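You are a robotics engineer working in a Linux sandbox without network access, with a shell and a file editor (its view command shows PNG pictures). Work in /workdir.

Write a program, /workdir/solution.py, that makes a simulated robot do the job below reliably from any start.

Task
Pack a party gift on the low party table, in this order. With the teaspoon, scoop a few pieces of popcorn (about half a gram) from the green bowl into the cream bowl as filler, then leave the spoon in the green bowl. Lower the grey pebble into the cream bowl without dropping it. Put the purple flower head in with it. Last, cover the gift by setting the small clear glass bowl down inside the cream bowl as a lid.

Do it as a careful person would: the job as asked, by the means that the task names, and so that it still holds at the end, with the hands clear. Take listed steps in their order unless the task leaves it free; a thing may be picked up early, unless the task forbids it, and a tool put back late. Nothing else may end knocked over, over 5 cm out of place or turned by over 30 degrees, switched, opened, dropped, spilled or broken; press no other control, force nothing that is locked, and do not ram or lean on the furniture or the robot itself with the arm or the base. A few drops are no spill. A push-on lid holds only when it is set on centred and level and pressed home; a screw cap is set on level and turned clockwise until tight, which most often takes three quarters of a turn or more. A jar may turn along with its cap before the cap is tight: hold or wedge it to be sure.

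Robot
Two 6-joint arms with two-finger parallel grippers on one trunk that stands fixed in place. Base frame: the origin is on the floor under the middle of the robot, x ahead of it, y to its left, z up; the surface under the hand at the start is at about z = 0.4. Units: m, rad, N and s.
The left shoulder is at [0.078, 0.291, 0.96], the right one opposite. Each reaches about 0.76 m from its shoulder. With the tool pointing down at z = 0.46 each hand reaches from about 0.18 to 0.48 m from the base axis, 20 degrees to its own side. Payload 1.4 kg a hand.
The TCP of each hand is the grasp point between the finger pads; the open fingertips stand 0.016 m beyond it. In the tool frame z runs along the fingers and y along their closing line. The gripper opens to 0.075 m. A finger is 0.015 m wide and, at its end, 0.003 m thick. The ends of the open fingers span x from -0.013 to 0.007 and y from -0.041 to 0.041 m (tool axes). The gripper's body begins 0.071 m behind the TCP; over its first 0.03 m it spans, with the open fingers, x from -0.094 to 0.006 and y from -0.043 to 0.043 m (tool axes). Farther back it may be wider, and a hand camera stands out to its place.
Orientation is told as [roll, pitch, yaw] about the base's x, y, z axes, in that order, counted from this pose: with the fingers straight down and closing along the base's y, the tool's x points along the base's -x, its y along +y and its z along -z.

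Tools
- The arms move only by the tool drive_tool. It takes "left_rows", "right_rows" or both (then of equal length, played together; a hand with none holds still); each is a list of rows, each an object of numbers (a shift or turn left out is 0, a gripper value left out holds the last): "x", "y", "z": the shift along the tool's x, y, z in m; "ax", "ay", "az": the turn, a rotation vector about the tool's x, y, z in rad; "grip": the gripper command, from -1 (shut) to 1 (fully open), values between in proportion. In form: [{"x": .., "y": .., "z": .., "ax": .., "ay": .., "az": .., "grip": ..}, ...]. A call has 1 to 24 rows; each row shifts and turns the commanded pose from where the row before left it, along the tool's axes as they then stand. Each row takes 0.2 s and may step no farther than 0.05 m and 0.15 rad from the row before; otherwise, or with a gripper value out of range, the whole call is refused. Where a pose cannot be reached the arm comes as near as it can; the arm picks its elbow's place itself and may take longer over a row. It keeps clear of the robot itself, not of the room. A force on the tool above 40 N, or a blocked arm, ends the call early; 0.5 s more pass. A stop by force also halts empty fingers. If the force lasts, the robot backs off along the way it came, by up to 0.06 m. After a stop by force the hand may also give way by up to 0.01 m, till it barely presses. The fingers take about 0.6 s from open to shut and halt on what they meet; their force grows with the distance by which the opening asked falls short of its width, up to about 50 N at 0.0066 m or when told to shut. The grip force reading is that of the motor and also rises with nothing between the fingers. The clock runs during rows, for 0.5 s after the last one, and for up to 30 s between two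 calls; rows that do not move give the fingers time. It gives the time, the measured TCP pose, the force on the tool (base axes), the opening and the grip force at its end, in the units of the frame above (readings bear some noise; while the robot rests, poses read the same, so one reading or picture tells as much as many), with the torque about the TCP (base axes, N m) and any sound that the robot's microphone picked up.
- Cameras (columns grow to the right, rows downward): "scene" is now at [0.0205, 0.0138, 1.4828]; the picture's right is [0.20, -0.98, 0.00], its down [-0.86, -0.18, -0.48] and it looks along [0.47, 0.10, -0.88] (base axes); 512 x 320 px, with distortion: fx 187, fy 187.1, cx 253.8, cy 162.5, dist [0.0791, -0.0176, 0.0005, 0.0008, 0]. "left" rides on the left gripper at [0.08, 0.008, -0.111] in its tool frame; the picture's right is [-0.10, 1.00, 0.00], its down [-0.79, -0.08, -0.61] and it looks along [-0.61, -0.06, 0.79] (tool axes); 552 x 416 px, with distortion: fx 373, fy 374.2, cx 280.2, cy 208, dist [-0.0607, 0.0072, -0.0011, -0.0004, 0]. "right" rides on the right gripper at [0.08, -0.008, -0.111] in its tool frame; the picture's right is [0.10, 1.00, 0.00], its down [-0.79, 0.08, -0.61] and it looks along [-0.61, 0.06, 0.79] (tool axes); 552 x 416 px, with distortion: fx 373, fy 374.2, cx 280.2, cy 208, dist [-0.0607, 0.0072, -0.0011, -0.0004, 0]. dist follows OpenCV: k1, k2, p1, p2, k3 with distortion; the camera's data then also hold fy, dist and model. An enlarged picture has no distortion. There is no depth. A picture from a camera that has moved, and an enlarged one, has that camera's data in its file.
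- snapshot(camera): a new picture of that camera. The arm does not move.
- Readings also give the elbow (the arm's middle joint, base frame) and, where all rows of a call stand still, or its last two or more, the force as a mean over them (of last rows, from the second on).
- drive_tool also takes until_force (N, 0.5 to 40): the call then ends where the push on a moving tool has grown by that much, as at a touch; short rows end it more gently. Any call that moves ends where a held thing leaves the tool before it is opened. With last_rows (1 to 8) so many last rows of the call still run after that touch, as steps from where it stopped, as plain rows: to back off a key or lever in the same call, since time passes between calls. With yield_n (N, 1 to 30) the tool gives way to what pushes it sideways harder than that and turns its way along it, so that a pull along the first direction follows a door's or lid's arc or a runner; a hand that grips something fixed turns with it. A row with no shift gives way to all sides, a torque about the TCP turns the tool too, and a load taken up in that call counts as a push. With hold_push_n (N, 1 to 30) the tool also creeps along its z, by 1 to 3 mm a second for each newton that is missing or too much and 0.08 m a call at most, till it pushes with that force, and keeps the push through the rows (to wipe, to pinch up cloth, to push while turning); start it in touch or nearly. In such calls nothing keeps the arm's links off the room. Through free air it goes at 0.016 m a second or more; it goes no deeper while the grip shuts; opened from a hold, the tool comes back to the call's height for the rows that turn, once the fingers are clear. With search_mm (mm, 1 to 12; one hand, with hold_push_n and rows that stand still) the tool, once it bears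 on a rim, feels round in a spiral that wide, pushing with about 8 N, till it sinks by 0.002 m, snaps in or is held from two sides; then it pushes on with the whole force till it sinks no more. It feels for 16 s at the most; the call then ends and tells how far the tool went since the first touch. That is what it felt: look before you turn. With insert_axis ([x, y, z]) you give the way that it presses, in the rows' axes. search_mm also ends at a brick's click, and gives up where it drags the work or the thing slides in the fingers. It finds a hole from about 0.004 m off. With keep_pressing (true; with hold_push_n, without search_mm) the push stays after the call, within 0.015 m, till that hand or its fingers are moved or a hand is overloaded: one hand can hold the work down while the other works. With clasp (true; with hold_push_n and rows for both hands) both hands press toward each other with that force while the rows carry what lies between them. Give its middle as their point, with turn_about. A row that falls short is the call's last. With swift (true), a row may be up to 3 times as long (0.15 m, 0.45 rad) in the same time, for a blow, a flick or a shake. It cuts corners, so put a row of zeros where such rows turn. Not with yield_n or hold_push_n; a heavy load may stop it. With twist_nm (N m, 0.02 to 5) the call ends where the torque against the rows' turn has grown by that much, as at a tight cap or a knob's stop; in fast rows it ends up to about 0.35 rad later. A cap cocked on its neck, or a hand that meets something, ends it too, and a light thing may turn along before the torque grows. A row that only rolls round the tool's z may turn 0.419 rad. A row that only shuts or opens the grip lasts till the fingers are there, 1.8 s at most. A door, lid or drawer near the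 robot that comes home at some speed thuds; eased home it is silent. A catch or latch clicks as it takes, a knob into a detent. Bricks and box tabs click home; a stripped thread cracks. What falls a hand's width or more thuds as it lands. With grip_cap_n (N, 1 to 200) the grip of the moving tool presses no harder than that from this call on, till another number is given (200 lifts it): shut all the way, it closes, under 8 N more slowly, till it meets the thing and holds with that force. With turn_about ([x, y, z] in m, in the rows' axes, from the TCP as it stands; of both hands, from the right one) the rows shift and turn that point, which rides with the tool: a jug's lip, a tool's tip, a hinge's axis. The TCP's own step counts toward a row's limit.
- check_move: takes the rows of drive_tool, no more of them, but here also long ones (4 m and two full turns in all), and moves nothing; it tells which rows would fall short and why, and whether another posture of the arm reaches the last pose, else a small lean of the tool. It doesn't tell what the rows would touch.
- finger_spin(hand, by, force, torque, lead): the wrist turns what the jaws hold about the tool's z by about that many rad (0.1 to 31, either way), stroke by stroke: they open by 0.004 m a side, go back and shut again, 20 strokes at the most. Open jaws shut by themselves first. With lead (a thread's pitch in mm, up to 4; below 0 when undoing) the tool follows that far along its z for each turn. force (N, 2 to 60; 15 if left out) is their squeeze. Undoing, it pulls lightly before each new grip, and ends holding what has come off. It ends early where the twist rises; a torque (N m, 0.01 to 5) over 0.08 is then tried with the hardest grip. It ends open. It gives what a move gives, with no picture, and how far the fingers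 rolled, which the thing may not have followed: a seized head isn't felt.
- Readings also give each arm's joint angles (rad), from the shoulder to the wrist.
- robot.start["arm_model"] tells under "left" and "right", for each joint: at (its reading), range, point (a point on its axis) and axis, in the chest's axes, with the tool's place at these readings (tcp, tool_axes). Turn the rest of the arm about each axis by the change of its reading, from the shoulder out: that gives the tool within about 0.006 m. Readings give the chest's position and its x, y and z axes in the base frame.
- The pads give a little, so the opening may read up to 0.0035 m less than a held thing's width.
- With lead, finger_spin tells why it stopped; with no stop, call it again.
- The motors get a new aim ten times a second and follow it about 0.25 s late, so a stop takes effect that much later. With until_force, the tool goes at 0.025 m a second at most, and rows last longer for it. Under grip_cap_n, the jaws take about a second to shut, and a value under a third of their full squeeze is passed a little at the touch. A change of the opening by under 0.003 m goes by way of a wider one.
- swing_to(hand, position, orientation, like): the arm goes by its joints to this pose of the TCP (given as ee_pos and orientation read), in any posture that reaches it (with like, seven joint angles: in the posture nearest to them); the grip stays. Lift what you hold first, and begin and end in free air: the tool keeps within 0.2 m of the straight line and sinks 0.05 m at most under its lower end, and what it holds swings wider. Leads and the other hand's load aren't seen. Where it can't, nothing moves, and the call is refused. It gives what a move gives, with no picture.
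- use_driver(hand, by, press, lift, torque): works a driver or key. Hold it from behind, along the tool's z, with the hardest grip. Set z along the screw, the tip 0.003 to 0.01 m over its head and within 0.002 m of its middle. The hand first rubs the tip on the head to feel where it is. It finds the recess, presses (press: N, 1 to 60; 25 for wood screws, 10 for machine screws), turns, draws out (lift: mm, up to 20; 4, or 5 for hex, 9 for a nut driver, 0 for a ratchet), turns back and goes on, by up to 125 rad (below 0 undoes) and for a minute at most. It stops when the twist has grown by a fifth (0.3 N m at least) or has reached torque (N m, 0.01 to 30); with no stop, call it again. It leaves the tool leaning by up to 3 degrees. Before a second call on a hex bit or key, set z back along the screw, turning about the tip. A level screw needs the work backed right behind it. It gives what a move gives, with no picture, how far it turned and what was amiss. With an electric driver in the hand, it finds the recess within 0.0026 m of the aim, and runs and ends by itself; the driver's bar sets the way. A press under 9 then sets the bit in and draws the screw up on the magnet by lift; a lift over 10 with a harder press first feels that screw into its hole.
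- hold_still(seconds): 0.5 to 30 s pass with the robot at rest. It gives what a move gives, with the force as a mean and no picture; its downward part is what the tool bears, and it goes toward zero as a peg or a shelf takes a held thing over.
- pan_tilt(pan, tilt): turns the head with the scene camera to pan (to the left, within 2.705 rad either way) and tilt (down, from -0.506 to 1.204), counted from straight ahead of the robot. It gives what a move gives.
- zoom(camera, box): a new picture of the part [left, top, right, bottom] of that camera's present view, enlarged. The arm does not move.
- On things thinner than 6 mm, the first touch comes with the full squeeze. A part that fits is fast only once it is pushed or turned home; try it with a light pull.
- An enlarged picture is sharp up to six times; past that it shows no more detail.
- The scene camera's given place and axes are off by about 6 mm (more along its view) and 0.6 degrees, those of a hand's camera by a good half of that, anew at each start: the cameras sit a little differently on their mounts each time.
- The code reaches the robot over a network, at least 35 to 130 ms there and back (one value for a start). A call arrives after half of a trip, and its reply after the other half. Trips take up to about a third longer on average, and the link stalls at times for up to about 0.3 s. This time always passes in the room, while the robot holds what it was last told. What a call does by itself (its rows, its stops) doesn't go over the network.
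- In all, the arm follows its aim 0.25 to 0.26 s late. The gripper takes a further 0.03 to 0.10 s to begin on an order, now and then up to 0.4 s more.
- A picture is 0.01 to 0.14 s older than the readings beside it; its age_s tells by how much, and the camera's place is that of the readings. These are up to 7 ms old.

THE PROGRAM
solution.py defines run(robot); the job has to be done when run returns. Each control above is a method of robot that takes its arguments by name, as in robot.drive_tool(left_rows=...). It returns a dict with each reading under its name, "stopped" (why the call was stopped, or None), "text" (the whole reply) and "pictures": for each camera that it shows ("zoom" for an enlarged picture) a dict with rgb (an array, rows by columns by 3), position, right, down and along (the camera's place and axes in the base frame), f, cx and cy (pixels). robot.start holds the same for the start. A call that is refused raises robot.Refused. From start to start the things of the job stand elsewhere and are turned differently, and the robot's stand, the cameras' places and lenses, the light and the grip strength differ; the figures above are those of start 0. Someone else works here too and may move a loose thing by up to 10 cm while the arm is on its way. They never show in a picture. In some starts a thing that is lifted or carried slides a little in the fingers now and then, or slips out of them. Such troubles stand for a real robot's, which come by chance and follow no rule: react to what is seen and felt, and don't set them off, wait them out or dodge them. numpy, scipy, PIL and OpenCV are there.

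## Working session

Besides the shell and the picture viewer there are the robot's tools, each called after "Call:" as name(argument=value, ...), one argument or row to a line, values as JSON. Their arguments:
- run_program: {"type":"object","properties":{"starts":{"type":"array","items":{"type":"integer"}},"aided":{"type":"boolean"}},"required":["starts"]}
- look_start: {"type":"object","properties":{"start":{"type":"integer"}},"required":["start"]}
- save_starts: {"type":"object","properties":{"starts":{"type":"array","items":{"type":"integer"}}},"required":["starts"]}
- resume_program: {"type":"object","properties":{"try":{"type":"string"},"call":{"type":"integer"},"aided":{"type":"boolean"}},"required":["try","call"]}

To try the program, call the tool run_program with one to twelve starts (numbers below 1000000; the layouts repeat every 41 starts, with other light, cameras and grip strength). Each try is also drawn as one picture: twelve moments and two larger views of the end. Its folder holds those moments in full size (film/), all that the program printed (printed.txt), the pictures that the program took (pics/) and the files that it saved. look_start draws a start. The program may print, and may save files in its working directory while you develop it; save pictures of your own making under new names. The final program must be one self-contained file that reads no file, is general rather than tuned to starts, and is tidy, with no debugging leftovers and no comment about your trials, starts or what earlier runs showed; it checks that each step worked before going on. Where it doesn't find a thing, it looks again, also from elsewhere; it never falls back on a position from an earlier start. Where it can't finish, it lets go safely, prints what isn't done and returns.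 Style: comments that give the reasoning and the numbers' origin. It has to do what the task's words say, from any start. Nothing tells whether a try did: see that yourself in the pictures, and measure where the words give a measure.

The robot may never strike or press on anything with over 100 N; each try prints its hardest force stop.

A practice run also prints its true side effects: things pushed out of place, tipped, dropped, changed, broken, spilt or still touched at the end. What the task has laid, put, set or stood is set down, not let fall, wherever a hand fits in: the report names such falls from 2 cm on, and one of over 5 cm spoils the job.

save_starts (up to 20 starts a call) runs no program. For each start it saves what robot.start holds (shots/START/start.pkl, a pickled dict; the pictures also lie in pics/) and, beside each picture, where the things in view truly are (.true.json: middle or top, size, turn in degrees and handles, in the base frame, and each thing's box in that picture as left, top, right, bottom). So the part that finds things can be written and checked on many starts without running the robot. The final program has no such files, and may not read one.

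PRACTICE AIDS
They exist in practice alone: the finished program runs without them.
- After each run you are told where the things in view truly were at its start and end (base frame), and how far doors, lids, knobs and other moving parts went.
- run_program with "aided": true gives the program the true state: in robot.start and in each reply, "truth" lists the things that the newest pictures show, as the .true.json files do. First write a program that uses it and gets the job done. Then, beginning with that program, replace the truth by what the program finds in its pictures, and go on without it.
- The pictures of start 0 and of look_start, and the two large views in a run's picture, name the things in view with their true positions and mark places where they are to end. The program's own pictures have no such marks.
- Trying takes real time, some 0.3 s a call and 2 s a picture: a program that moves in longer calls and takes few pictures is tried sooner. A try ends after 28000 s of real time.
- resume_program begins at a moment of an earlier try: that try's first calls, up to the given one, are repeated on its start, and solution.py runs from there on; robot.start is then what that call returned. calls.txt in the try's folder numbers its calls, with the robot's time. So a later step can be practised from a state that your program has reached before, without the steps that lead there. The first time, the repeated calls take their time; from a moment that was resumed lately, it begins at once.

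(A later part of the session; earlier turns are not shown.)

```bash
cd /workdir; cat src/65_search.py src/68_handling.py src/70_spoon.py
```

```text
# --------------------------------------------------------------------------- looking for things

BOWLS = ("green bowl", "cream bowl")


def park(hand):
    """Up and out to the side, where the arm hides nothing from the head."""
    sign = 1 if hand.side == "left" else -1
    hand.travel(shift(0.33, sign * 0.46, 0.70) @ aimed(sign * 0.5, 0.0))


def pick_out(world, names, views, middles):
    """Take in the best sighting of each thing in these views. Gives the names not found."""
    missing = []
    for name in names:
        found = [LOOKS[name].find(view, middle, 0.24) for view, middle in zip(views, middles)]
        best = max(filter(None, found), key=lambda s: s.score * s.share * s.shown, default=None)
        if best:
            world.accept(name, best)
        else:
            missing.append(name)
    return missing


def search(world, *names):
    """Look for things all over the table: with the head, and then with the hands' cameras."""
    for hand in world.hands.values():
        park(hand)
    middles = [np.array([0.47, y, TABLE]) for y in (-0.26, 0, 0.26)]
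    names = pick_out(world, names, [world.view("scene", m, 0.42) for m in middles], middles)
    for side, ys in (("left", (0.1, 0.3)), ("right", (-0.1, -0.3))):
        hand = world.hands[side]
        for middle in (np.array([0.48, y, TABLE]) for y in ys if names):
            hand.travel(vantage(hand, middle, 0.33))
            names = pick_out(world, names, [world.view(side)], [middle])
            park(hand)
    if names:
        raise Trouble(f"the {names[0]} is not to be found")


def glance(hand, name):
    """One picture from the hand: tells whether the thing was found in it.

    The bowls are taken in whenever they show, since they tie the views together.
    """
    world = hand.world
    view = world.view(hand.side)
    for bowl in VESSELS:
        if bowl != name and world.stands(bowl):
            in_view = np.isfinite(view.sample(view.light, view.pixels(world.place(bowl)[None])))
            world.see(view, bowl, reach=0.13 if in_view else 0.03)
    return world.see(view, name)


def has_stayed(hand, name):
    """Look, without moving, whether a thing is still where it was. Someone may have moved it."""
    world = hand.world
    before = world.place(name)
    seen = glance(hand, name) or world.see(world.view("scene", before, 0.35), name)
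    return seen and apart(world.place(name), before) < 12 * MM


def calibrate(hand, bowl):
    """Three views of a bowl from different sides show how the arm's readings err."""
    world, views = hand.world, []
    inward = 1 if hand.side == "right" else -1
    hand.grip(WIDEST)
    for distance, aside, lean in ((0.33, 0, 0), (0.28, 0.5, 0), (0.25, -0.3, 25 * DEG)):
        hand.travel(vantage(hand, world.place(bowl) + [0, 0, 0.05], distance, inward * aside, lean))
        views.append(world.view(hand.side))
        for name in BOWLS:
            world.see(views[-1], name)
    world.find_fingers(views)


def inspect(hand, name):
    """Find a thing from close by. If it does not show, look from elsewhere, then all over."""
    world = hand.world
    for aside in (0, 0.6, 0, -0.6, 0.3):
        before = world.place(name)
        hand.travel(vantage(hand, before + [0, 0, LOOKS[name].height], 0.23, aside))
        if glance(hand, name):
            if apart(world.place(name), before) < 40 * MM:  # else it was at the picture's edge
                return
        elif aside:
            search(world, name)
    raise Trouble(f"the {name} does not show from close by")


# --------------------------------------------------------------------------- taking and letting go
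# A grasp is a pose of the tool in the thing's frame.

# How well a thing's pose in the fingers is known: along it, across the closing line, and upward.
IN_HAND = np.array([2 * MM, 0.5 * MM, 1.5 * MM, 4 * DEG, 2 * DEG, 1 * DEG])
HOVER = 50 * MM


def pinch(axes, opening, point, clearance=0.0):
    """Poses with these axes that have point between the fingers, and their ends at that height."""
    pose = lowered(axes, opening, clearance)
    along = (point[..., Z] - pose[..., Z, 3]) / pose[..., Z, Z]
    offset = point - place_of(pose) - along[..., None] * pose[..., :3, Z]
    return shift(offset[..., X], offset[..., Y]) @ pose


def best_grasp(hand, name, grasps, cost, opening, **options):
    """The best of these grasps, or None. Feeling for the table takes 5 mm of reach beyond it."""
    ways = raised(hand.world.where(name) @ grasps, -5 * MM, HOVER)
    ways[hand.reserve(ways[:, 0]) > 0, 0, Z, 3] += 5 * MM
    best = choose(hand, ways, cost, opening, **options)
    return None if best is None else grasps[best]


def come_down(hand, name, grasp, opening, above=0.0):
    """Bring the open fingers down to a grasp, or to that much above it, with a look on the way."""
    world = hand.world
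    hand.grip(opening)
    hand.travel(shift(z=HOVER) @ world.where(name) @ grasp)
    if not has_stayed(hand, name):
        raise Trouble(f"the {name} is not where it was")
    goal = hand.within_reach(shift(z=above) @ world.where(name) @ grasp)
    near = goal @ shift(z=-20 * MM)
    hand.move(near, step=10 * MM)
    hand.settle(near)
    hand.move(goal, step=4 * MM)


def touch_down(hand, name, grasp, opening):
    """Come down to a grasp on a flat thing: the last millimetres are felt, not seen."""
    come_down(hand, name, grasp, opening, above=6 * MM)
    if not hand.feel_down(24 * MM):
        raise Trouble("the fingers did not find the table")


def draw_in(hand, name, point):
    """Lay a fingertip on a thing that is too far to grasp, and draw it 5 cm nearer.

    point is the place for the finger, in the thing's frame; what is beyond reach of it
    is left out. The finger clings to the thing better than the paper does. The arm
    reaches farthest with the fingers open, leaning by 47 degrees and rolled by 45.
    """
    world = hand.world
    point = apply(world.where(name), point[None])[0]
    way = outward(hand, point)
    back = shift(-0.06 * np.cos(way), -0.06 * np.sin(way))  # the arm gives way by 1-2 cm
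    aside, spin = grid(np.array([0, -20, 20]) * DEG, np.array([45, -45]) * DEG)
    strokes = []
    for axes in aimed(way + aside, 47 * DEG, spin):
        tips = fingertips(axes, WIDEST)
        pose = shift(*point - tips[tips[:, Z].argmin()]) @ axes
        strokes.append([hand.within_reach(pose), back @ hand.within_reach(pose), pose])
    strokes = np.array(strokes)
    best = choose(hand, strokes[:, :2], abs(aside), WIDEST)
    if best is None:
        raise Trouble(f"the {name} is out of reach")
    come_down(hand, name, np.linalg.inv(world.where(name)) @ strokes[best, 2], WIDEST, above=6 * MM)
    hand.feel_down(14 * MM)
    hand.move(back @ hand.aimed_pose(), step=4 * MM, touching=True)
    hand.rise(HOVER)


def take(hand, name, grasp, force, least, most):
    """Shut the fingers, which have to stop at a width between least and most."""
    world, opening = hand.world, hand.opening
    if not least < hand.grip(0, force) < most:
        hand.grip(opening)
        raise Trouble(f"the fingers missed the {name}")
    # The fingers centre the thing; only its place across the closing line is taken from sight.
    across = np.cross(grasp[:3, Y], [0, 0, 1])
    error = place_of(np.linalg.inv(world.where(name)) @ hand.pose()) - place_of(grasp)
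    grasp = shift(*across * (error @ across)) @ grasp
    world.belief.put(name, np.linalg.inv(grasp), IN_HAND, hand.side)
    hand.grasped = hand.opening
    hand.rise(10 * MM, step=4 * MM)


def let_go(hand, gap):
    """Open the fingers by gap, draw them out along their length, and rise."""
    name = hand.holds
    pose = hand.world.where(name)
    hand.grip(hand.opening + gap)
    hand.world.settle(name, pose)
    out = hand.pose() @ shift(z=-25 * MM)
    hand.follow([out, shift(z=HOVER / 2) @ out], step=6 * MM)


# --------------------------------------------------------------------------- the spoon

SPOON_TIP = SPOON_LINE[0] * [1, 0, 1]
HOLD_AT = -15 * MM  # 85 mm from the tip: the fingers stay above the rim, the handle is 6 mm wide
SPOON_GAP = 22 * MM  # by which the fingers are wider than the spoon as they go down around it


def spoon_section(along):
    """The spoon's width and height at these places along it."""
    return (np.interp(along, SPOON_LINE[::-1, X], SPOON_LINE[::-1, k]) * f
            for k, f in ((Y, 2), (Z, 1)))


def spoon_grasps(along, lean, spin=0.0, tilt=0.0):
    """Grasps across the spoon, leaning toward its tip, with the fingertips on the table."""
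    along = along + 0 * lean
    _, height = spoon_section(along)
    return pinch(turn(X, tilt) @ aimed(0.0, lean, spin), 28 * MM, np.c_[along, 0 * along, height])


# The grasps that scoop: the hand leans forward, so it stands upright when the spoon dips.
SCOOPING_LEANS = np.arange(20, 41, 5) * DEG
SCOOPING_GRASPS = spoon_grasps(HOLD_AT, SCOOPING_LEANS)


def pinch_spoon(hand, grasp):
    width, _ = spoon_section(grasp[X, 3])
    touch_down(hand, "spoon", grasp, width + SPOON_GAP)
    take(hand, "spoon", grasp, 200, 0.6 * width, width + 8 * MM)  # rolled on edge it is 2 mm


def shifting_plan(hand):
    """The tool's way, from a grasp on, that brings the spoon to lie better for the hand.

    Best is with the tip pointing away from the shoulder, well within reach. The wrist
    may not turn far enough for that at once, so a part of the turn counts too.
    Gives None if no part of the spoon can be pinched.
    """
    world = hand.world
    spoon = world.where("spoon")
    along, lean, spin, tilt = grid(
        MM * np.array([-42, -15, 0, 12, 47]), np.arange(-45, 46, 15) * DEG, [0, np.pi],
        np.array([-14, 0, 14]) * DEG)
    grasps = spoon_grasps(along, lean, spin, tilt)
    # The handle's end is too thin, and the cup too wide, for a tilted pinch.
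    usable = ((tilt == 0) | (abs(along) < 20 * MM)) & (
        hand.reserve(shift(z=-5 * MM) @ spoon @ grasps) > 0)
    grasp_cost = (2 * abs(tilt) + 0.3 * abs(lean) + 12 * abs(along))[usable]
    grasps = grasps[usable]

    radius, aside, swing = grid(np.arange(0.38, 0.49, 0.025), np.arange(-0.2, 0.21, 0.1),
                                np.arange(-200, 201, 20) * DEG)
    way = outward(hand, place_of(spoon)) + aside
    step = hand.chain.base[:2] + radius[:, None] * np.c_[np.cos(way), np.sin(way)] - spoon[:2, 3]
    part = np.linspace(0, 1, 7)
    moves = shift(step[:, :1] * part, step[:, 1:] * part) @ spoon @ turn(Z, swing[:, None] * part)
    points = apply(moves, SKINS["spoon"][::4])
    # 45 mm beside the spoon are for the hand that takes it again.
    free = ((world.inland(points[:, -1]).min(-1) > 15 * MM) & (world.room(points).min(-1) > 10 * MM)
            & (world.room(points[:, -1] + [0, 0, 0.05]) > 45 * MM))
    askew = abs(wrap(bearing(moves[:, -1, :3, X]) - way))
    reserve = hand.reserve(shift(z=-5 * MM) @ moves[:, -1:] @ SCOOPING_GRASPS[1:4]).max(-1)
    move_cost = (np.where(reserve > 0.05, 0.2 * askew, 3 + askew + 10 * radius)
                 + 0.1 * abs(swing) + 4 * np.linalg.norm(step, axis=1))[free]
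    ways = (moves[free, None] @ grasps[:, None]).reshape(-1, len(part), 4, 4)
    best = choose(hand, ways, (move_cost[:, None] + grasp_cost).ravel(), 50 * MM)
    return None if best is None else ways[best]


def take_spoon(hand):
    """Take the spoon by its handle, after shifting and turning it on the table if need be."""
    for _ in range(6):
        inspect(hand, "spoon")
        grasp = best_grasp(hand, "spoon", SCOOPING_GRASPS, abs(SCOOPING_LEANS - 30 * DEG), 30 * MM)
        if grasp is not None:
            return pinch_spoon(hand, grasp)
        spoon, way = hand.world.where("spoon"), shifting_plan(hand)
        if way is None:
            ends = np.array([SPOON_CUP, SPOON_LINE[-3] * [1, 0, 1]])
            draw_in(hand, "spoon", ends[apart(apply(spoon, ends), hand.chain.base).argmin()])
        else:
            pinch_spoon(hand, np.linalg.inv(spoon) @ way[0])
            hand.follow(shift(z=8 * MM) @ way[1:], step=12 * MM)
            hand.feel_down(20 * MM)
            let_go(hand, SPOON_GAP)
    raise Trouble("the spoon cannot be brought to lie well")


# --------------------------------------------------------------------------- the popcorn

# The arm cannot weigh so little. A 14 mm piece is taken as 0.11 g, at 0.08 g per cubic
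# centimetre of popped corn, so that four or five make half a gram.
FEWEST, MOST = 4, 5

# Ways in a bowl, by the tip's place from its foot (ahead, up; mm) and the dip in degrees.
# The tip dives into the heap, runs 4 mm over the floor and climbs the far wall, which keeps the
# pieces on the spoon while it levels. Each dip is the least at which the handle clears the rim.
DIVE = [(-8, 75, 49), (-8, 28, 49), (-5, 9, 49), (10, 8, 44), (26, 9, 38)]
SCOOP = DIVE + [(38, 14, 32), (47, 23, 26), (54, 35, 19), (59, 48, 13), (61, 62, 7), (57, 80, 0),
                (50, 105, -5)]
LAY_DOWN = DIVE + [(28, 8, 34)]  # the handle ends 2 mm over the rim
LEVEL = -5 * DEG  # the dip at which the cup's edge is level


def way_in_green(hand, waypoints):
    """The tool's poses along these waypoints, in the direction that suits the arm best."""
    bowl = hand.world.place("green bowl")
    heading, roll, aside = (a[:, None] for a in grid(
        np.arange(-120, 121, 10) * DEG, np.arange(-24, 25, 12) * DEG, MM * np.array([-10, 0, 10])))
    ahead, up, dip = (np.array(waypoints) * [MM, MM, DEG]).T
    spoon = (shift(*bowl) @ turn(Z, outward(hand, bowl) + heading) @ shift(ahead, aside, up)
             @ turn(Y, dip) @ turn(X, roll * np.maximum(dip, 0) / dip[0]) @ shift(*-SPOON_TIP))
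    cost = 0.1 * abs(heading - 0.8) + abs(roll) + 15 * abs(aside)
    return best_way(hand, spoon @ np.linalg.inv(hand.held()), cost[:, 0], hand.opening)


def go_through_green(hand, waypoints):
    hand.travel(way_in_green(hand, waypoints)[0])
    if not has_stayed(hand, "green bowl"):
        raise Trouble("the green bowl is not where it was")
    way = way_in_green(hand, waypoints)
    hand.follow(way[:2], step=10 * MM)
    hand.settle(way[1])
    hand.follow(way[2:], step=4 * MM, swing=2.5 * DEG, touching=True)


def carry_level(hand, pose):
    hand.move(pose, step=12 * MM, swing=3 * DEG)


def showing_pose(hand):
    """The spoon level over the green bowl's far edge: there the head sees it against the paper."""
    bowl, eye = hand.world.place("green bowl"), place_of(hand.world.mounts["scene"])
    heading = np.arange(60, 121, 10) * DEG
    cup = shift(*bowl) @ turn(Z, bearing(bowl - eye)) @ shift(50 * MM, 0, 0.135)
    spoon = cup @ turn(Z, heading) @ turn(Y, LEVEL) @ shift(*-SPOON_CUP)
    tools = spoon @ np.linalg.inv(hand.held())
    return best_way(hand, tools[:, None], abs(heading - 95 * DEG), hand.opening)[0]


def pouring_way(hand):
    """Tool poses from a level spoon over the cream bowl to one tipped by 68 degrees or more.

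    The pieces are rough and cling up to about 55 degrees. The spoon goes down toward
    the far wall before it rolls, so that they fall a short way and stay together there.
    """
    bowl = hand.world.place("cream bowl")
    choices = grid(np.arange(-100, 121, 20) * DEG, np.array([0, 45]) * DEG, MM * np.array([8, 28]),
                   MM * np.array([0, 22]), MM * np.array([30, 42, 58, 75]),
                   np.arange(10, 71, 10) * DEG, np.arange(-80, 81, 10) * DEG)
    steep = abs(np.arccos(np.prod(np.cos(choices[-2:]), 0)) - 73 * DEG) < 5 * DEG
    heading, swing, ahead, short, up, dip, roll = (choice[steep, None] for choice in choices)
    sunk, rolled = np.array([[0, 0.4, 0.7, 0.9, 1], [0, 0, 0.2, 0.6, 1]])
    cup = (shift(*bowl) @ turn(Z, outward(hand, bowl)) @ shift(-short) @ turn(Z, heading)
           @ shift(ahead, 0, 0.1 + sunk * (up - 0.1)) @ turn(Z, swing * (1 - rolled))
           @ turn(Y, LEVEL + sunk**2 * (dip - LEVEL)) @ turn(X, roll * rolled))
    cost = 15 * up + 0.2 * swing + 0.1 * abs(heading - 0.7) - 12 * apart(place_of(cup[:, :1]), bowl)
    tools = cup @ shift(*-SPOON_CUP) @ np.linalg.inv(hand.held())
    return best_way(hand, tools, cost[:, 0], hand.opening, hand.load(), least_room=4 * MM)


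def pour(hand):
    for _ in range(3):
        carry_level(hand, pouring_way(hand)[0])
        if has_stayed(hand, "cream bowl"):
            way = pouring_way(hand)
            carry_level(hand, way[0])
            hand.follow(way[1:], step=8 * MM, swing=5 * DEG)
            return hand.follow(way[-2::-1], step=15 * MM)
    raise Trouble("the cream bowl is not where it was")


def popcorn_in_cream(world):
    view = world.view("scene", world.place("cream bowl") + [0, 0, 0.03], 0.2)
    if not world.see(view, "cream bowl"):
        search(world, "cream bowl")
        raise Trouble("the cream bowl is not where it was")
    return pieces_in_bowl(view, world.place("cream bowl"))


def popcorn_on_spoon(hand):
    world = hand.world
    carry_level(hand, showing_pose(hand))
    cup = apply(world.where("spoon"), SPOON_CUP[None])[0]
    return pieces_on_spoon(world.view("scene", cup, 0.15), cup)


def scoop_popcorn(world):
    """Scoop until the head counts enough pieces in the cream bowl.

    A spoonful has one to three pieces. One that would be too much is not poured, but
    goes back with the next scoop.
    """
    hand = world.hands["right"]
    park(world.hands["left"])
    if not hand.holds:
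        take_spoon(hand)
    hand.travel(showing_pose(hand))
    for _ in range(10):
        count = len(popcorn_in_cream(world))
        if count >= FEWEST:
            return
        go_through_green(hand, SCOOP)
        if 0 < len(popcorn_on_spoon(hand)) <= MOST - count:
            pour(hand)
            carry_level(hand, showing_pose(hand))
    raise Trouble("the spoon does not bring enough popcorn")


def leave_spoon(world):
    hand = world.hands["right"]
    if not hand.holds:
        take_spoon(hand)
    go_through_green(hand, LAY_DOWN)
    let_go(hand, 16 * MM)
    park(hand)
```

```bash
cd /workdir; cat src/80_gift.py src/90_run.py dev/debug.py dev/sum.py dev/lg.sh dev/build.sh dev/load.py
```

```text
# --------------------------------------------------------------------------- the gift

CREAM = VESSELS["cream bowl"]
PEBBLE_ASIDE = 10 * MM  # from the bowl's middle: the flower then has room beside it


def is_in_cream(world, name):
    return world.stands(name) and world.is_over(world.place(name), "cream bowl")


def check_in_cream(hand, name):
    inspect(hand, name)
    if not is_in_cream(hand.world, name):
        raise Trouble(f"the {name} is not in the cream bowl")


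def over_cream(hand, plan):
    """Carry the load over its place in the cream bowl; plan gives the tool's pose there."""
    for _ in range(3):
        pose = plan()
        lift = CLEAR - apply(pose, np.r_[hand.load(), fingertips(np.eye(4), WIDEST)])[:, Z].min()
        hand.travel(shift(z=lift) @ pose, step=20 * MM, swing=6 * DEG)
        if has_stayed(hand, "cream bowl"):
            return plan()
    search(hand.world, "cream bowl")
    raise Trouble("the cream bowl is not where it was")


def sink_to(hand, pose, above):
    near = shift(z=above + 15 * MM) @ pose
    hand.follow([shift(z=hand.pose()[Z, 3] - pose[Z, 3]) @ pose, near], step=10 * MM)
    hand.settle(near)
    hand.move(shift(z=above) @ pose, step=4 * MM)


def take_pebble(hand):
    """Across its width, with the fingers' ends 6 mm under its waist."""
    inspect(hand, "pebble")
    yaw, lean, tilt = grid(np.array([-15, 0, 15, 165, 180, 195]) * DEG,
                           np.arange(-30, 46, 7.5) * DEG, np.arange(-30, 31, 10) * DEG)
    waist, opening = PEBBLE_SIZE * [0, 0, 0.5], PEBBLE_SIZE[Y] + 17 * MM
    grasps = pinch(turn(Z, yaw) @ turn(X, tilt) @ aimed(0.0, lean), PEBBLE_SIZE[Y], waist,
                   5 * MM - abs(np.sin(tilt)) * PEBBLE_SIZE[Y] / 2)
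    # A grasp is the better, the more ways there are to lay the pebble in the cream bowl with it.
    ends = shift(*hand.world.place("cream bowl")) @ turn(Z, np.arange(0, 360, 15) * DEG)
    ways = np.sum(hand.reserve(ends @ grasps[:, None]) > 0.01, axis=1)
    cost = abs(np.sin(yaw)) + 2 * abs(tilt) + 0.5 * abs(lean - 25 * DEG) + 3 / (ways + 0.5)
    grasp = best_grasp(hand, "pebble", grasps, cost, opening, least_room=-3 * MM)
    if grasp is None:
        raise Trouble("the pebble is out of reach")
    come_down(hand, "pebble", grasp, opening)
    take(hand, "pebble", grasp, 20, 30 * MM, 48 * MM)


def pebble_place(hand, pieces):
    """The tool's pose for setting the pebble on the bowl's floor, clear of the popcorn.

    pieces are counted from the bowl's foot.
    """
    yaw, aside, ahead = grid(np.arange(0, 360, 10) * DEG, PEBBLE_ASIDE * np.array([-1, -0.6, 0.6, 1]),
                             MM * np.array([-6, 0, 6]))
    poses = turn(Z, yaw) @ shift(ahead, aside, BOWL_FLOOR)
    local = apply(np.linalg.inv(poses), pieces)[..., :2]
    under_pebble = 1 - np.linalg.norm(local / (PEBBLE_SIZE + PIECE_SIZE)[:2] * 2, axis=-1)
    flower = np.c_[0 * aside, -np.sign(aside) * (PEBBLE_SIZE[Y] / 2 + PETAL_TIPS[0])]
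    under_flower = 1 - apart(local, flower[:, None]) / (PETAL_TIPS[0] + PIECE_SIZE[X] / 2)
    cost = ((4 * np.maximum(under_pebble, 0) + 0.5 * np.maximum(under_flower, 0)).sum(1)
            - 60 * abs(aside) + 20 * abs(ahead))
    tools = shift(*hand.world.place("cream bowl")) @ poses @ np.linalg.inv(hand.held())
    return best_way(hand, raised(tools, 0, HOVER), cost, hand.opening + 6 * MM,
                    least_room=-3 * MM)[0]


def lower_pebble(world):
    hand = world.hands["left"]
    park(world.hands["right"])
    park(hand)
    pieces = popcorn_in_cream(world) - world.place("cream bowl")
    if not hand.holds:
        take_pebble(hand)
    hand.rise(HOVER, step=10 * MM)
    sink_to(hand, over_cream(hand, lambda: pebble_place(hand, pieces)), above=6 * MM)
    if not hand.feel_down(20 * MM):
        raise Trouble("the pebble did not come to rest")
    let_go(hand, 10 * MM)
    check_in_cream(hand, "pebble")


def take_glass(hand):
    """By its wall, one finger inside and one outside: at 126 mm it is too wide for the hand."""
    inspect(hand, "glass bowl")
    glass = hand.world.where("glass bowl")
    aside, spin = grid(np.arange(-90, 91, 10) * DEG, np.array([-90, 90]) * DEG)
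    way = outward(hand, place_of(glass)) + aside - bearing(glass[:3, X])
    # The fingers follow the wall's slope, and end 15 mm under the rim.
    grasps = (turn(Z, way) @ shift(-54 * MM, 0, 25 * MM) @ aimed(0.0, 28 * DEG, spin)
              @ shift(z=-16 * MM))
    grasp = best_grasp(hand, "glass bowl", grasps, 0.3 * abs(aside) + 0.01 * spin, 28 * MM,
                       ignore=["glass bowl"])
    if grasp is None:
        raise Trouble("the glass bowl is out of reach")
    come_down(hand, "glass bowl", grasp, 28 * MM)
    take(hand, "glass bowl", grasp, 200, 1.5 * MM, 8 * MM)


def off_lane(hand, flowers, things):
    """How far each of the things is from the lane that the hand needs to each of the flowers.

    Far out the hand lies flat, and takes up 20 cm from the flower toward the shoulder.
    A bowl 12 cm off that line is well out of its way.
    """
    lanes = apply(shift(*flowers.T) @ turn(Z, outward(hand, flowers)),
                  np.outer(np.linspace(-0.2, 0, 21), [1, 0, 0]))
    return np.minimum(apart(lanes[:, :, None], things).min(1), 0.12)


def spots_for_glass(hand):
    """The places near the glass that have bare paper for its foot, and room for its rim."""
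    world, glass = hand.world, hand.world.place("glass bowl")
    park(hand)
    view = world.view("scene", glass, 0.45)
    spots = glass + np.transpose(grid(np.arange(-8, 4), np.arange(-15, 16), [0])) * 10 * MM
    foot = spots[:, None] + np.r_[ring(20 * MM, 0, 8), ring(40 * MM, 0, 24)]
    bare = view.sample(cv2.medianBlur(view.bare(), 5), view.pixels(foot)) > 0.5
    bare |= (apart(foot, glass) < 80 * MM) | (apart(foot, world.place("flower")) < 35 * MM)
    room = world.room(spots[:, None] + SKINS["glass bowl"], ["glass bowl"])
    return spots[bare.all(1) & ((room > 8 * MM) | (apart(spots, glass) < 5 * MM))]


def rake_flower(hand, goal):
    """Draw the flower to goal with the foot of the held glass, which reaches 5 cm past the fingers.

    The foot is tipped over the flower's far edge, so that it hooks and need not rely on friction.
    """
    flower = hand.world.place("flower")
    aside, pitch, yaw = grid(np.arange(-30, 31, 10) * DEG, np.arange(0, 21, 2.5) * DEG,
                             np.arange(0, 360, 10) * DEG)
    glass = (turn(Z, bearing(flower - goal) + aside) @ shift(PETAL_TIPS[0] + 8 * MM, 0, 3 * MM)
             @ turn(Y, pitch) @ shift(-GLASS_WALL[0, 0]) @ turn(Z, yaw))
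    ends = shift(*np.transpose([flower, goal, flower + [0, 0, HOVER]]))
    way = best_way(hand, ends @ (glass @ np.linalg.inv(hand.held()))[:, None],
                   0.5 * abs(aside) - 3 * pitch, hand.opening, hand.load())
    hand.travel(way[2], step=20 * MM, swing=6 * DEG)
    sink_to(hand, way[0], above=14 * MM)
    hand.feel_down(14 * MM)
    hand.move(shift(*goal - flower) @ hand.aimed_pose(), step=5 * MM, touching=True)
    hand.rise(HOVER, step=8 * MM)
    hand.world.settle("flower", shift(*goal))


def make_way(hand):
    """Bring the flower within reach, and the glass out of the hand's way to it."""
    world = hand.world
    spots = spots_for_glass(hand)
    take_glass(hand)
    for _ in range(3):
        flower = world.place("flower")
        if apart(flower, hand.chain.base) < 0.51:  # the fingertips reach to 0.52 m
            break
        way = outward(hand, flower) + np.arange(-8, 9) * DEG
        goals = np.c_[hand.chain.base[:2] + 0.485 * np.c_[np.cos(way), np.sin(way)], TABLE + 0 * way]
        merit = (off_lane(hand, goals, spots).max(1) + np.minimum(world.inland(goals), 0.05)
                 + off_lane(hand, goals, world.place("cream bowl"))[:, 0] - 0.2 * apart(goals, flower))
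        rake_flower(hand, goals[merit.argmax()])
        hand.travel(shift(-0.12) @ hand.pose(), step=20 * MM, swing=6 * DEG)
        if not world.see(world.view("scene", flower, 0.35), "flower"):
            break
    merit = off_lane(hand, world.place("flower")[None], spots)[0] - 0.1 * apart(spots, spots.mean(0))
    tools = (shift(*spots[merit.argmax()]) @ turn(Z, np.arange(0, 360, 5) * DEG)
             @ np.linalg.inv(hand.held()))
    change = np.linalg.norm(hand.posture(tools) - hand.joints, axis=-1)
    pose = best_way(hand, raised(tools, 0, -5 * MM), change, 28 * MM)[0]
    hand.travel(shift(z=30 * MM) @ pose, step=20 * MM, swing=6 * DEG)
    sink_to(hand, pose, above=6 * MM)
    hand.feel_down(20 * MM)
    let_go(hand, 16 * MM)


def take_flower(hand):
    """Across its middle, with 4 N: it is soft, and weighs next to nothing."""
    world, opening = hand.world, FLOWER_SIZE[Y] + 20 * MM
    for _ in range(3):
        inspect(hand, "flower")
        flower = world.where("flower")
        aside, lean, short = grid(np.arange(-90, 91, 15) * DEG, np.arange(10, 46, 5) * DEG,
                                  MM * np.array([0, 3, 6]))
        way = outward(hand, place_of(flower)) + aside - bearing(flower[:3, X])
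        middle = np.c_[-short * np.cos(way), -short * np.sin(way), FLOWER_SIZE[Z] / 2 + 0 * way]
        cost = 0.3 * abs(aside) + 0.3 * abs(lean - 25 * DEG) + 80 * short
        grasp = best_grasp(hand, "flower", pinch(aimed(way, lean), opening, middle), cost, opening,
                           least_room=4 * MM)
        if grasp is not None:
            touch_down(hand, "flower", grasp, opening)
            hand.rise(4 * MM)  # the paper would hold back fingers that shut so gently
            return take(hand, "flower", grasp, 4, 30 * MM, 54 * MM)
        make_way(hand)
    raise Trouble("the flower is out of reach")


def filling(world, points, pieces):
    """The height of what lies under points in the cream bowl, or within 2 mm of that."""
    bowl = world.place("cream bowl")
    height = bowl[Z] + CREAM.inside(apart(points, bowl) + 2 * MM)
    domes = [(world.where("pebble"), PEBBLE_SIZE)]
    domes += [(shift(*bowl + [*piece[:2], CREAM.inside(apart(piece, [0, 0]))]), PIECE_SIZE)
              for piece in pieces]
    for pose, size in domes:
        local = apply(np.linalg.inv(pose), points)[..., :2] / (size[:2] / 2 + 2 * MM)
        dome = 1 - np.sum(local**2, -1)
        top = pose[Z, 3] + size[Z] / 2 * (1 + np.sqrt(np.maximum(dome, 0)))
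        height = np.where(dome > 0, np.maximum(height, top), height)
    return height


def flower_place(hand, pieces):
    """The tool's pose for leaving the flower as low as it will go: on the slope beside the pebble."""
    world, opening = hand.world, hand.opening + 8 * MM
    side, radius, tilt, yaw = grid(np.arange(0, 360, 15) * DEG, MM * np.array([30, 34]),
                                   np.array([0, 12, 24, 36]) * DEG, np.arange(0, 360, 20) * DEG)
    poses = (shift(*world.place("cream bowl")) @ turn(Z, side) @ shift(radius) @ turn(Y, -tilt)
             @ turn(Z, yaw - side))
    tools = poses @ np.linalg.inv(hand.held())
    points = np.concatenate([apply(poses, SKINS["flower"]), fingertips(tools, opening)], 1)
    lift = (filling(world, points, pieces) - points[..., Z]).max(-1) + 1 * MM
    # What counts most is what lies under its middle, for there it sinks when it is let go.
    under = filling(world, points[:, :16], pieces).mean(-1) - poses[:, Z, 3]
    return best_way(hand, raised(shift(z=lift) @ tools, 0, HOVER), 150 * under + 50 * lift, opening,
                    least_room=0)[0]


def put_flower(world):
    hand = world.hands["left"]
    park(hand)
    pieces = popcorn_in_cream(world) - world.place("cream bowl")
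    if not hand.holds:
        take_flower(hand)
    sink_to(hand, over_cream(hand, lambda: flower_place(hand, pieces)), above=0)
    let_go(hand, 10 * MM)
    check_in_cream(hand, "flower")


def lid_place(hand):
    """The tool's pose for setting the glass on the pebble, in the middle of the cream bowl."""
    world = hand.world
    foot = world.ground("glass bowl", world.place("cream bowl"))
    tools = turn(Z, np.arange(0, 360, 10) * DEG) @ np.linalg.inv(hand.held())
    # There are 7 mm between the two bowls all round; the outer finger gets 3 mm more.
    tools = shift(*(foot - place_of(tools) * [1, 1, 0] * 3 / 60).T) @ tools
    change = np.linalg.norm(hand.posture(tools) - hand.joints, axis=-1)
    return best_way(hand, raised(tools, 0, HOVER), 0.2 * change, 0, least_room=-5 * MM)[0]


def set_lid(world):
    hand = world.hands["left"]
    if not hand.holds:
        take_glass(hand)
    sink_to(hand, over_cream(hand, lambda: lid_place(hand)), above=10 * MM)
    hand.feel_down(12 * MM)
    let_go(hand, 9 * MM)
    check_in_cream(hand, "glass bowl")
    park(hand)


# --------------------------------------------------------------------------- the job


def find_things(world):
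    for hand in world.hands.values():
        park(hand)
    world.turn_head(0.0, 1.15)  # straight ahead and down: the table's near half is in view
    world.find_table(world.view("scene", [0.5, 0, TABLE], 0.7))
    search(world, *THINGS)
    for side, bowl in (("left", "cream bowl"), ("right", "green bowl")):
        calibrate(world.hands[side], bowl)
        if side == "left":
            park(world.hands[side])


def recover(world):
    """After a mishap: note what has slipped out of the fingers, and lift the hands clear."""
    world.call("hold_still", seconds=1.5)
    for hand in world.hands.values():
        if hand.has_lost():
            world.settle(hand.holds, world.where(hand.holds))
        if hand.pose()[Z, 3] < CLEAR:
            hand.rise(HOVER)


STEPS = [(find_things, "find the things"),
         (scoop_popcorn, "scoop the popcorn into the cream bowl"),
         (leave_spoon, "leave the spoon in the green bowl"),
         (lower_pebble, "lower the pebble into the cream bowl"),
         (put_flower, "put the flower in with it"),
         (set_lid, "cover the gift with the glass bowl")]


ATTEMPTS = 6


def succeeds(world, step):
    for _ in range(ATTEMPTS):
        try:
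            step(world)
            return True
        except (Trouble, world.robot.Refused) as trouble:
            print(f"{step.__name__}: {trouble}")
            recover(world)
    return False


def run(robot):
    world = World(robot)
    for done, (step, _) in enumerate(STEPS):
        if not succeeds(world, step):
            print("Not done:", "; ".join(words for _, words in STEPS[done:]))
            return
    print("The gift is packed.")
# ---- practice only: logging
import pickle, time, traceback
np.set_printoptions(precision=1, suppress=True, linewidth=200)
_LOG = open('log.txt', 'w'); _REC = []; _DRV = []; _W = [None]
def say(*a):
    print('%6.1f' % (_W[0].reading['time_s'] if _W[0] else 0), *a, file=_LOG, flush=True)
def true_poses(truth):
    out={}; B=[t for t in truth if t['name']=='snack bowl']
    names={'teaspoon':'spoon','painted pebble':'pebble','fresh flower head':'flower','glass rinse bowl':'glass bowl'}
    for t in truth:
        n=names.get(t['name'])
        if t['name']=='snack bowl' and len(B)==2: n='green bowl' if t['centre'][1]==min(b['centre'][1] for b in B) else 'cream bowl'
        if n: out[n]=shift(t['centre'][0],t['centre'][1],t['foot_top_z'][0])@turn(Z,t['yaw']*DEG)
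    return out
_init = World.__init__
def _i(self, robot):
    _init(self, robot); _W[0] = self; self.truth = robot.start.get('truth'); self.tag = ''; self.npic = 0
World.__init__ = _i
_call = World.call
def _c(self, control, **a):
    r = _call(self, control, **a); b = self.belief
    if control == 'drive_tool': _DRV.append((a, self.joints, {k: v for k, v in r.items() if k.endswith(('_pos', 'orientation', 'force', 'time_s', 'stopped', 'width'))}))
    if r.get('pictures'):
        self.truth = r.get('truth'); self.npic += 1
        _REC.append(dict(cam=a['camera'], pic=list(r['pictures'].values())[0], joints=self.joints, openings=self.openings, truth=self.truth, tag=self.tag or '/'.join(_STACK[-2:]), papers=list(self.papers[a['camera']]), t=self.reading['time_s'],
                         mean=b.mean.copy(), cov=b.cov.astype('f4'), anchor=dict(b.anchor), holder=dict(b.holder), mounts=dict(self.mounts)))
        say('PIC', len(_REC) - 1, a['camera'], _REC[-1]['tag'])
    odd = [k for k in r if ' ' in k and not k.endswith(('joint angles', 'mean force')) and k not in ('chest position', 'chest axes', 'head pan, tilt') and 'joints allow' not in k and 'it has an f' not in k]
    if odd or r.get('stopped'): say('ODD', control, r.get('stopped'), {k: r[k] for k in odd})
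    return r
World.call = _c
_play = Hand.play
def _p(self, postures, touching=False):
    try: _play(self, postures, touching)
    finally:
        want = self.chain.forward(np.array(postures[-1])); got = self.chain.forward(self.joints)
        say(self.side[0], 'T' if touching else ' ', 'n%d' % len(postures), 'at', place_of(self.pose()) * 1e3, 'err', (place_of(got) - place_of(want)) * 1e3, 'dq', np.nan_to_num(np.round((self.joints - postures[-1]) * 1e3)).astype(int), 'F', np.array(self.world.reading[self.side + '_ft_force']), 'w %.1f' % (self.opening * 1e3))
Hand.play = _p
_grip = Hand.grip
def _g(self, opening, force=200):
    w = _grip(self, opening, force); say(self.side[0], 'grip %.0f cap %s -> %.1f' % (opening * 1e3, force, w * 1e3), self.world.reading[self.side + '_gripper_force']); return w
Hand.grip = _g
_learn = World.learn
def _l(self, name, s):
    v = s.view; before = np.linalg.inv(v.pose()) @ self.belief.thing(name, v.joints)
    ok = _learn(self, name, s); after = np.linalg.inv(v.pose()) @ self.belief.thing(name, v.joints); d = six_of(np.linalg.inv(before) @ after)
    say('  learn', name, 'ok' if ok else 'REJ', 'shown %.2f share %.2f' % (s.shown, s.share), 'd', d[:3] * 1e3, d[3:] / DEG, '->', self.place(name) * 1e3, '%.0f' % (bearing(self.where(name)[:3, 0]) / DEG))
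    return ok
World.learn = _l
_STACK = []
def _wrap(name):
    f = globals()[name]
    def g(*a, **k):
        _STACK.append(name); say('>>', name, *[x for x in a if isinstance(x, str)])
        try:
            r = f(*a, **k)
            if name.startswith('popcorn_'): say('COUNT', name, len(r))
            if name == 'has_stayed' and not r: say('NOT STAYED')
            return r
        except Trouble as e: say('TROUBLE', name, e); raise
        finally: _STACK.pop()
    g.__name__ = name; globals()[name] = g
for _n in 'find_things search calibrate inspect has_stayed take_spoon pinch_spoon shifting_plan go_through_green pour popcorn_in_cream popcorn_on_spoon scoop_popcorn leave_spoon make_way rake_flower take_pebble lower_pebble draw_in take_flower put_flower take_glass set_lid over_cream check_in_cream recover let_go'.split():
    if _n in globals(): _wrap(_n)
STEPS = [(globals()[f.__name__], t) for f, t in STEPS]
_feel = Hand.feel_down
def _f(self, *a, **k):
    r = _feel(self, *a, **k); say('TOUCH', r, 'tip %.1f' % ((fingertips(self.pose(), self.opening)[:, Z].min() - TABLE) * 1e3), 'load %.1f' % ((apply(self.pose(), self.load())[:, Z].min() - TABLE) * 1e3) if self.holds else ''); return r
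Hand.feel_down = _f
_view = World.view
_NAMES = {'spoon': 'teaspoon', 'pebble': 'painted pebble', 'flower': 'fresh flower head', 'glass bowl': 'glass rinse bowl'}
def _v(self, *a, **k):
    v = _view(self, *a, **k)
    for h in self.hands.values():
        for t in (self.truth or []):
            if h.holds and t['name'] == _NAMES[h.holds]:
                P = self.where(h.holds); T = true_poses(self.truth); off = next((place_of(T[b]) - self.place(b) for b in BOWLS[::-1] if b in T), np.zeros(3))
                say('HELD', h.holds, 'true-believed', (np.array(t['centre']) - off - apply(P, np.array([[0, 0, t['size'][2] / 2]]))[0]) * 1e3, 'yaw', t['yaw'], '%.0f' % (bearing(P[:3, 0]) / DEG), 'tilt', t['tilt'], '%.0f' % (np.arccos(min(P[2, 2], 1)) / DEG), 'w %.1f' % (h.opening * 1e3))
    return v
World.view = _v
ATTEMPTS = 1 if "spill" in globals() else 3
_run = run
def run(robot):
    try: _run(robot)
    except Exception:
        say(traceback.format_exc()); print("CRASH", traceback.format_exc()[-120:])
    finally: pickle.dump((robot.start, _REC), open('log.pkl', 'wb')); pickle.dump(_DRV, open('drv.pkl', 'wb'))
# sum.py runnumber : one line per start with what happened
import sys,glob,re
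for f in sorted(glob.glob(f'/workdir/runs/{int(sys.argv[1]):03d}_start*/log.txt'),key=lambda f:int(f.split('start')[1].split('/')[0])):
    o=[]; last=None
    for l in open(f):
        t=l[:6].strip(); l=l[7:].strip(); m=None
        if l.startswith('COUNT'): m=('s' if 'spoon' in l else 'c')+l.split()[-1]
        elif l.startswith('TROUBLE'):
            m=f"[{t} {l[8:]}]"; key=(t,l.split(' ',2)[2])
            if key==last: m=None
            last=key
        elif l.startswith('ODD'): m=f'[{t} {l[:150]}]'
        elif l.startswith('NOT STAYED'): m=f'moved@{t}'
        elif re.match(r'>> (draw_in|shifting_plan|make_way|rake_flower|search|put_down|sweep)',l) and float(t)>20: m=l.split()[1]
        elif re.match(r'. grip 0 ',l): m='w'+l.split()[-2]
        elif l.startswith('TOUCH') and 'load' in l: m=('T' if 'True' in l else 'F')+l.split()[-1]
        elif l.startswith('NOTE'): m=f'<{l[5:]}>'
        elif l.startswith('HELD'):
            v=[float(x) for x in re.findall(r'-?\d+\.?\d*',l)]
            if max(map(abs,v[:3]))>8 or abs(v[5]-v[6])>8: m=f'[{t} {" ".join(l.split()[1:])}]'.replace('true-believed ','')
        elif 'Error' in l: m=l
        if m: o.append(m)
    print(f.split('/')[-2][4:],' '.join(o)[:900])
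#!/bin/bash
# lg.sh run [from-regex] [n] : short log
f=$(ls -d /workdir/runs/*$1 | tail -1)/log.txt
sed -n "/${2:-.}/,\$p" $f | grep -v -e ' PIC ' | sed -e 's/ dq \[[^]]*\]//' -e 's/  */ /g' | grep -v -e ' [lr] T n1 ' ${4:+-e "$4"} | head -${3:-60} | cut -c1-150
#!/bin/bash
# build.sh [experiment.py] : joins the parts with the practice logging
cd /workdir; cat src/[0-9]*.py $1 dev/debug.py > solution.py; python3 -m py_compile solution.py && wc -l solution.py
import glob,pickle,sys,os,json,time
sys.path.insert(0,'/workdir/dev')
for _f in sorted(glob.glob('/workdir/src/[0-9]*.py')): exec(compile(open(_f).read(),_f,'exec'))
from mont import mont
np.set_printoptions(precision=2,suppress=True,linewidth=190)
def true_poses(truth):
    out={}; B=sorted([t for t in truth if t['name']=='snack bowl'],key=lambda t:t['centre'][1])
    names={'teaspoon':'spoon','painted pebble':'pebble','fresh flower head':'flower','glass rinse bowl':'glass bowl'}
    for t in truth:
        n=names.get(t['name'])
        if t['name']=='snack bowl' and len(B)==2: n='green bowl' if t is B[0] else 'cream bowl'
        if n: out[n]=shift(t['centre'][0],t['centre'][1],t['foot_top_z'][0])@turn(Z,t['yaw']*DEG)
    return out
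def draw(view,sights=(),extra=()):
    im=view.rgb[...,::-1].copy(); im[view.hidden]=im[view.hidden]//2+np.uint8([60,0,0])
    for s in sights:
        for p in s.pixels: cv2.circle(im,(int(p[0]*4+2),int(p[1]*4+2)),4,(0,0,255),-1,shift=2)
    for P in extra:
        for p in P: cv2.circle(im,(int(p[0]*4+2),int(p[1]*4+2)),3,(0,255,0),-1,shift=2)
    return im
_C={};_P={}
def load(run):
    f=run if '/' in run else glob.glob(f'/workdir/runs/*{run}')[-1]
    if f not in _C:
        _C.clear(); st,R=pickle.load(open(f+'/log.pkl','rb')); _C[f]=(st,R,{s:Chain(st,s) for s in ARMS})
    return _C[f]
def view_of(run,i):
    st,R,ch=load(run); r=R[i]; b=Belief(ch); b.mean=r['mean'].copy(); b.cov=np.float64(r['cov']); b.anchor=dict(r['anchor']); b.holder=dict(r['holder'])
    v=View(r['pic'],r['cam'],r['mounts'][r['cam']],r['joints'],r['openings'],b,list(r.get('papers',_P.setdefault((run,r['cam']),[]))) if 'papers' in r else _P.setdefault((run,r['cam']),[])); v.rec=r; return v
def grey(m,lo,hi): return cv2.cvtColor(np.uint8(255*ramp(np.nan_to_num(m),lo,hi)),cv2.COLOR_GRAY2BGR)
def crop(im,c,h,out=300):
    M=np.float32([[out/2/h,0,out/2-c[0]*out/2/h],[0,out/2/h,out/2-c[1]*out/2/h]]); return cv2.warpAffine(im,M,(out,out),flags=cv2.INTER_LINEAR)
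def world_of(run,i):
    st,R,ch=load(run); r=R[i]; rb=type('R',(),{})(); rb.start=st; w=World(rb); b=w.belief
    b.mean=r['mean'].copy(); b.cov=np.float64(r['cov']); b.anchor=dict(r['anchor']); b.holder=dict(r['holder'])
    w.joints=dict(r['joints']); w.openings=dict(r['openings']); w.mounts=dict(r['mounts']); w.papers[r['cam']]=list(r['papers'])
    for h in w.hands.values(): h.aim=h.command=h.joints
    return w
```

```bash
cd /workdir; sed -i "s/and k not in ('chest position', 'chest axes', 'head pan, tilt')/and k not in ('chest position', 'chest axes', 'head pan, tilt', 'stops so far')/" dev/debug.py; dev/lg.sh 018_start9 'pinch_spoon' 70 'learn'; cat dev/sheet.py; cat dev/ed.py
```

```text
 62.6 >> pinch_spoon
 64.6 r grip 27 cap 200 -> 26.9 0.2
 71.6 r n16 at [ 531.6 -374.6 469. ] err [-2.7 1. 1.3] F [-6. 2.4 6.3] w 26.9
 71.6 >> has_stayed spoon
 73.5 r n3 at [ 530. -378.3 444.1] err [ 2.1 0.8 -0.9] F [-3.1 1.7 4.9] w 26.9
 74.5 r n2 at [ 528.6 -378.7 443.9] err [-0.1 0.5 -1.6] F [ 1.9 0.2 -3.1] w 26.9
 75.5 r n2 at [ 529. -379.7 445.3] err [ 0.3 -0.5 -0.2] F [ 2.8 0. -4.3] w 26.9
 77.0 r n5 at [ 536.2 -379.7 427.9] err [ 1.4 -1.3 1.7] F [-3.1 1. 5.5] w 26.9
 81.0 TOUCH True tip 0.7 
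 82.0 r grip 0 cap 200 -> 4.7 58.3
 83.3 r n4 at [ 532.2 -377.6 427.2] err [-3.3 0.2 -2.6] F [ 3.2 -1. -5.6] w 4.7
 86.5 r n12 at [ 459.6 -365.9 430. ] err [4.1 0.2 2.1] F [-3.6 2.6 5.3] w 4.7
 92.9 TOUCH True tip -0.4 load -3.7
 92.9 >> let_go
 93.9 r grip 27 cap 200 -> 26.5 0.0
 96.5 r n10 at [ 456.9 -372.4 464.4] err [-3.5 1.5 -3. ] F [ 4.3 0. -7.5] w 26.5
 96.5 >> inspect spoon
 101.1 r n12 at [ 452.2 -363.5 516.6] err [-0.6 -0.3 0.9] F [-4. 0.9 4.2] w 26.5
 101.1 >> pinch_spoon
 103.0 r grip 28 cap 200 -> 28.1 0.0
 108.0 r n12 at [ 472.2 -343.2 466.8] err [ 3.2 -0.5 1.5] F [-7.5 -0.8 7.5] w 28.1
 108.0 >> has_stayed spoon
 109.9 r n3 at [ 472.7 -337.4 442. ] err [ 0.1 -0.3 0.7] F [-5.5 0.2 6.2] w 28.1
 111.7 r n6 at [ 470.6 -342.9 420.7] err [-1.8 0.9 -1.9] F [-4.2 1. 3.7] w 28.1
 114.0 TOUCH True tip 1.9 
 115.0 r grip 0 cap 200 -> 5.5 59.5
 116.6 r n5 at [ 476.3 -343.4 429.1] err [-1.6 0.1 -0.2] F [ 6.8 1.3 -9. ] w 5.5
 125.4 r n21 at [ 427. -268.1 541.6] err [ 1.1 -1.4 -1.6] F [ 1.9 -0.4 -4.1] w 5.5
 125.4 >> popcorn_in_cream
 125.4 HELD spoon true-believed [ 1.2 -2.1 1. ] yaw 71.0 75 tilt 22 4 w 5.5
 125.4 COUNT popcorn_in_cream 0
 125.4 >> go_through_green
 128.3 r n9 at [ 380.4 -235.1 549. ] err [0.8 0.7 0.2] F [-5. -4.4 5.7] w 5.5
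 128.3 >> has_stayed green bowl
 128.3 HELD spoon true-believed [ 6.3 -5.7 1.1] yaw 64.0 69 tilt 53 48 w 5.5
 130.6 r n6 at [ 378.2 -237.2 502.4] err [-0.7 -1.7 -0. ] F [-5. -3.1 7.1] w 5.5
 138.6 r T n34 at [ 384.4 -216.7 506.7] err [-1.1 -0.1 -1.3] F [ 2.5 1.4 -3.6] w 5.1
 138.6 >> popcorn_on_spoon
 140.5 r n7 at [ 427.3 -265.1 546.1] err [-0.1 1.5 1.5] F [-1.1 1.2 -1.7] w 5.1
 140.5 HELD spoon true-believed [-0.4 -0.3 1.6] yaw 72.0 75 tilt 27 4 w 5.1
 140.5 COUNT popcorn_on_spoon 2
 140.5 >> pour
 150.0 r n40 at [390. 6.3 511.1] err [ 1.3 -0.4 1.6] F [-2.7 -4.3 4.6] w 4.7
 150.0 >> has_stayed cream bowl
 150.0 HELD spoon true-believed [-0.3 -9.5 -2.6] yaw -49.0 -45 tilt 35 5 w 4.7
 151.2 r n1 at [384.6 2.9 507.8] err [-0.1 -0.8 -1.7] F [ 5.2 5.1 -7. ] w 4.7
 155.6 r n19 at [422.6 -37.6 512.3] err [0.6 1.6 0.7] F [ 1.9 0.5 -1.8] w 2.0
 155.6 TROUBLE pour the right arm halted: its load is gone
 155.6 TROUBLE scoop_popcorn the right arm halted: its load is gone
 155.6 >> recover
 157.6 >> scoop_popcorn
 158.4 l n1 at [330.3 459.6 700.9] err [ 0.3 -0.4 0.9] F [-1.9 -1.9 2.3] w 74.9
 158.4 >> take_spoon
 158.4 >> inspect spoon
 164.6 r n14 at [416.7 -33.1 514.2] err [-1.1 0. -2.3] F [-5.7 -4.6 5.5] w 1.6
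 167.4 r n4 at [420.6 -39.5 514.3] err [-2.1 -4.5 -2.4] F [ 6.6 5.4 -6.2] w 1.6
 167.4 >> search spoon
 168.7 l n1 at [329.3 460.2 699. ] err [-0.7 0.2 -1. ] F [-2.2 -1.8 2.4] w 74.9
 172.5 r n16 at [ 333.5 -460. 702.4] err [0.8 0.2 0.9] F [ 4.5 -2. -4.4] w 1.6
 177.2 l n11 at [436.2 124.1 606.1] err [-1. -1.1 0.4] F [-6.4 1.6 3.2] w 74.9
 180.8 l n11 at [334.1 456.8 702.3] err [ 4. -3.1 2.3] F [ 2.7 1.8 -3.6] w 74.9
 182.6 l n6 at [428.6 307.7 606.8] err [-1.9 3.1 1.2] F [-5.9 0.3 3.9] w 74.9
 185.1 l n6 at [328.9 461. 700.5] err [-1.2 1. 0.4] F [-0.2 -0.5 -1.3] w 74.9
 188.1 r n12 at [ 438.1 -122.8 608.4] err [-0.2 2.8 3.7] F [-7.5 -3.8 4.1] w 2.0
 191.8 r n12 at [ 331.6 -461.7 700. ] err [ 1.6 -1.7 0.1] F [ 4.7 -2.1 -2.5] w 2.0
 193.8 r n7 at [ 434.6 -302.1 605.6] err [3.5 3.3 1.1] F [-6.1 -0.2 4.3] w 2.0
 196.4 r n7 at [ 330.7 -464.4 702. ] err [ 0.7 -4.4 2. ] F [ 4.4 -1.7 -3.5] w 2.0
 196.4 TROUBLE search the spoon is not to be found
 196.4 TROUBLE inspect the spoon is not to be found
 196.4 TROUBLE take_spoon the spoon is not to be found
# sheet.py run tagregex cols scale [cam]
exec(open('/workdir/dev/load.py').read())
import re
ims=[];lab=[]
for run in sys.argv[1].split(','):
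    st,R,ch=load(run)
    for i,r in enumerate(R):
        if re.fullmatch(sys.argv[2],r['tag']) and (len(sys.argv)<6 or r['cam'] in sys.argv[5]): ims.append(r['pic']['rgb'][...,::-1].copy()); lab.append(f"{run.split('start')[1]}:{i} {r['tag']}")
mont(ims[:48],'/tmp/m.png',int(sys.argv[3]),float(sys.argv[4]),lab)
def sub(f,a,b,n=1):
    f='/workdir/src/'+f if '/' not in f else f
    s=open(f).read(); assert a in s,(f,a); open(f,'w').write(s.replace(a,b,n))
def cut(f,a,b,new=''):
    """replace from the start of a up to the start of b"""
    f='/workdir/src/'+f if '/' not in f else f
    s=open(f).read(); i=s.index(a); j=s.index(b,i+1) if b else len(s); open(f,'w').write(s[:i]+new+s[j:])
```

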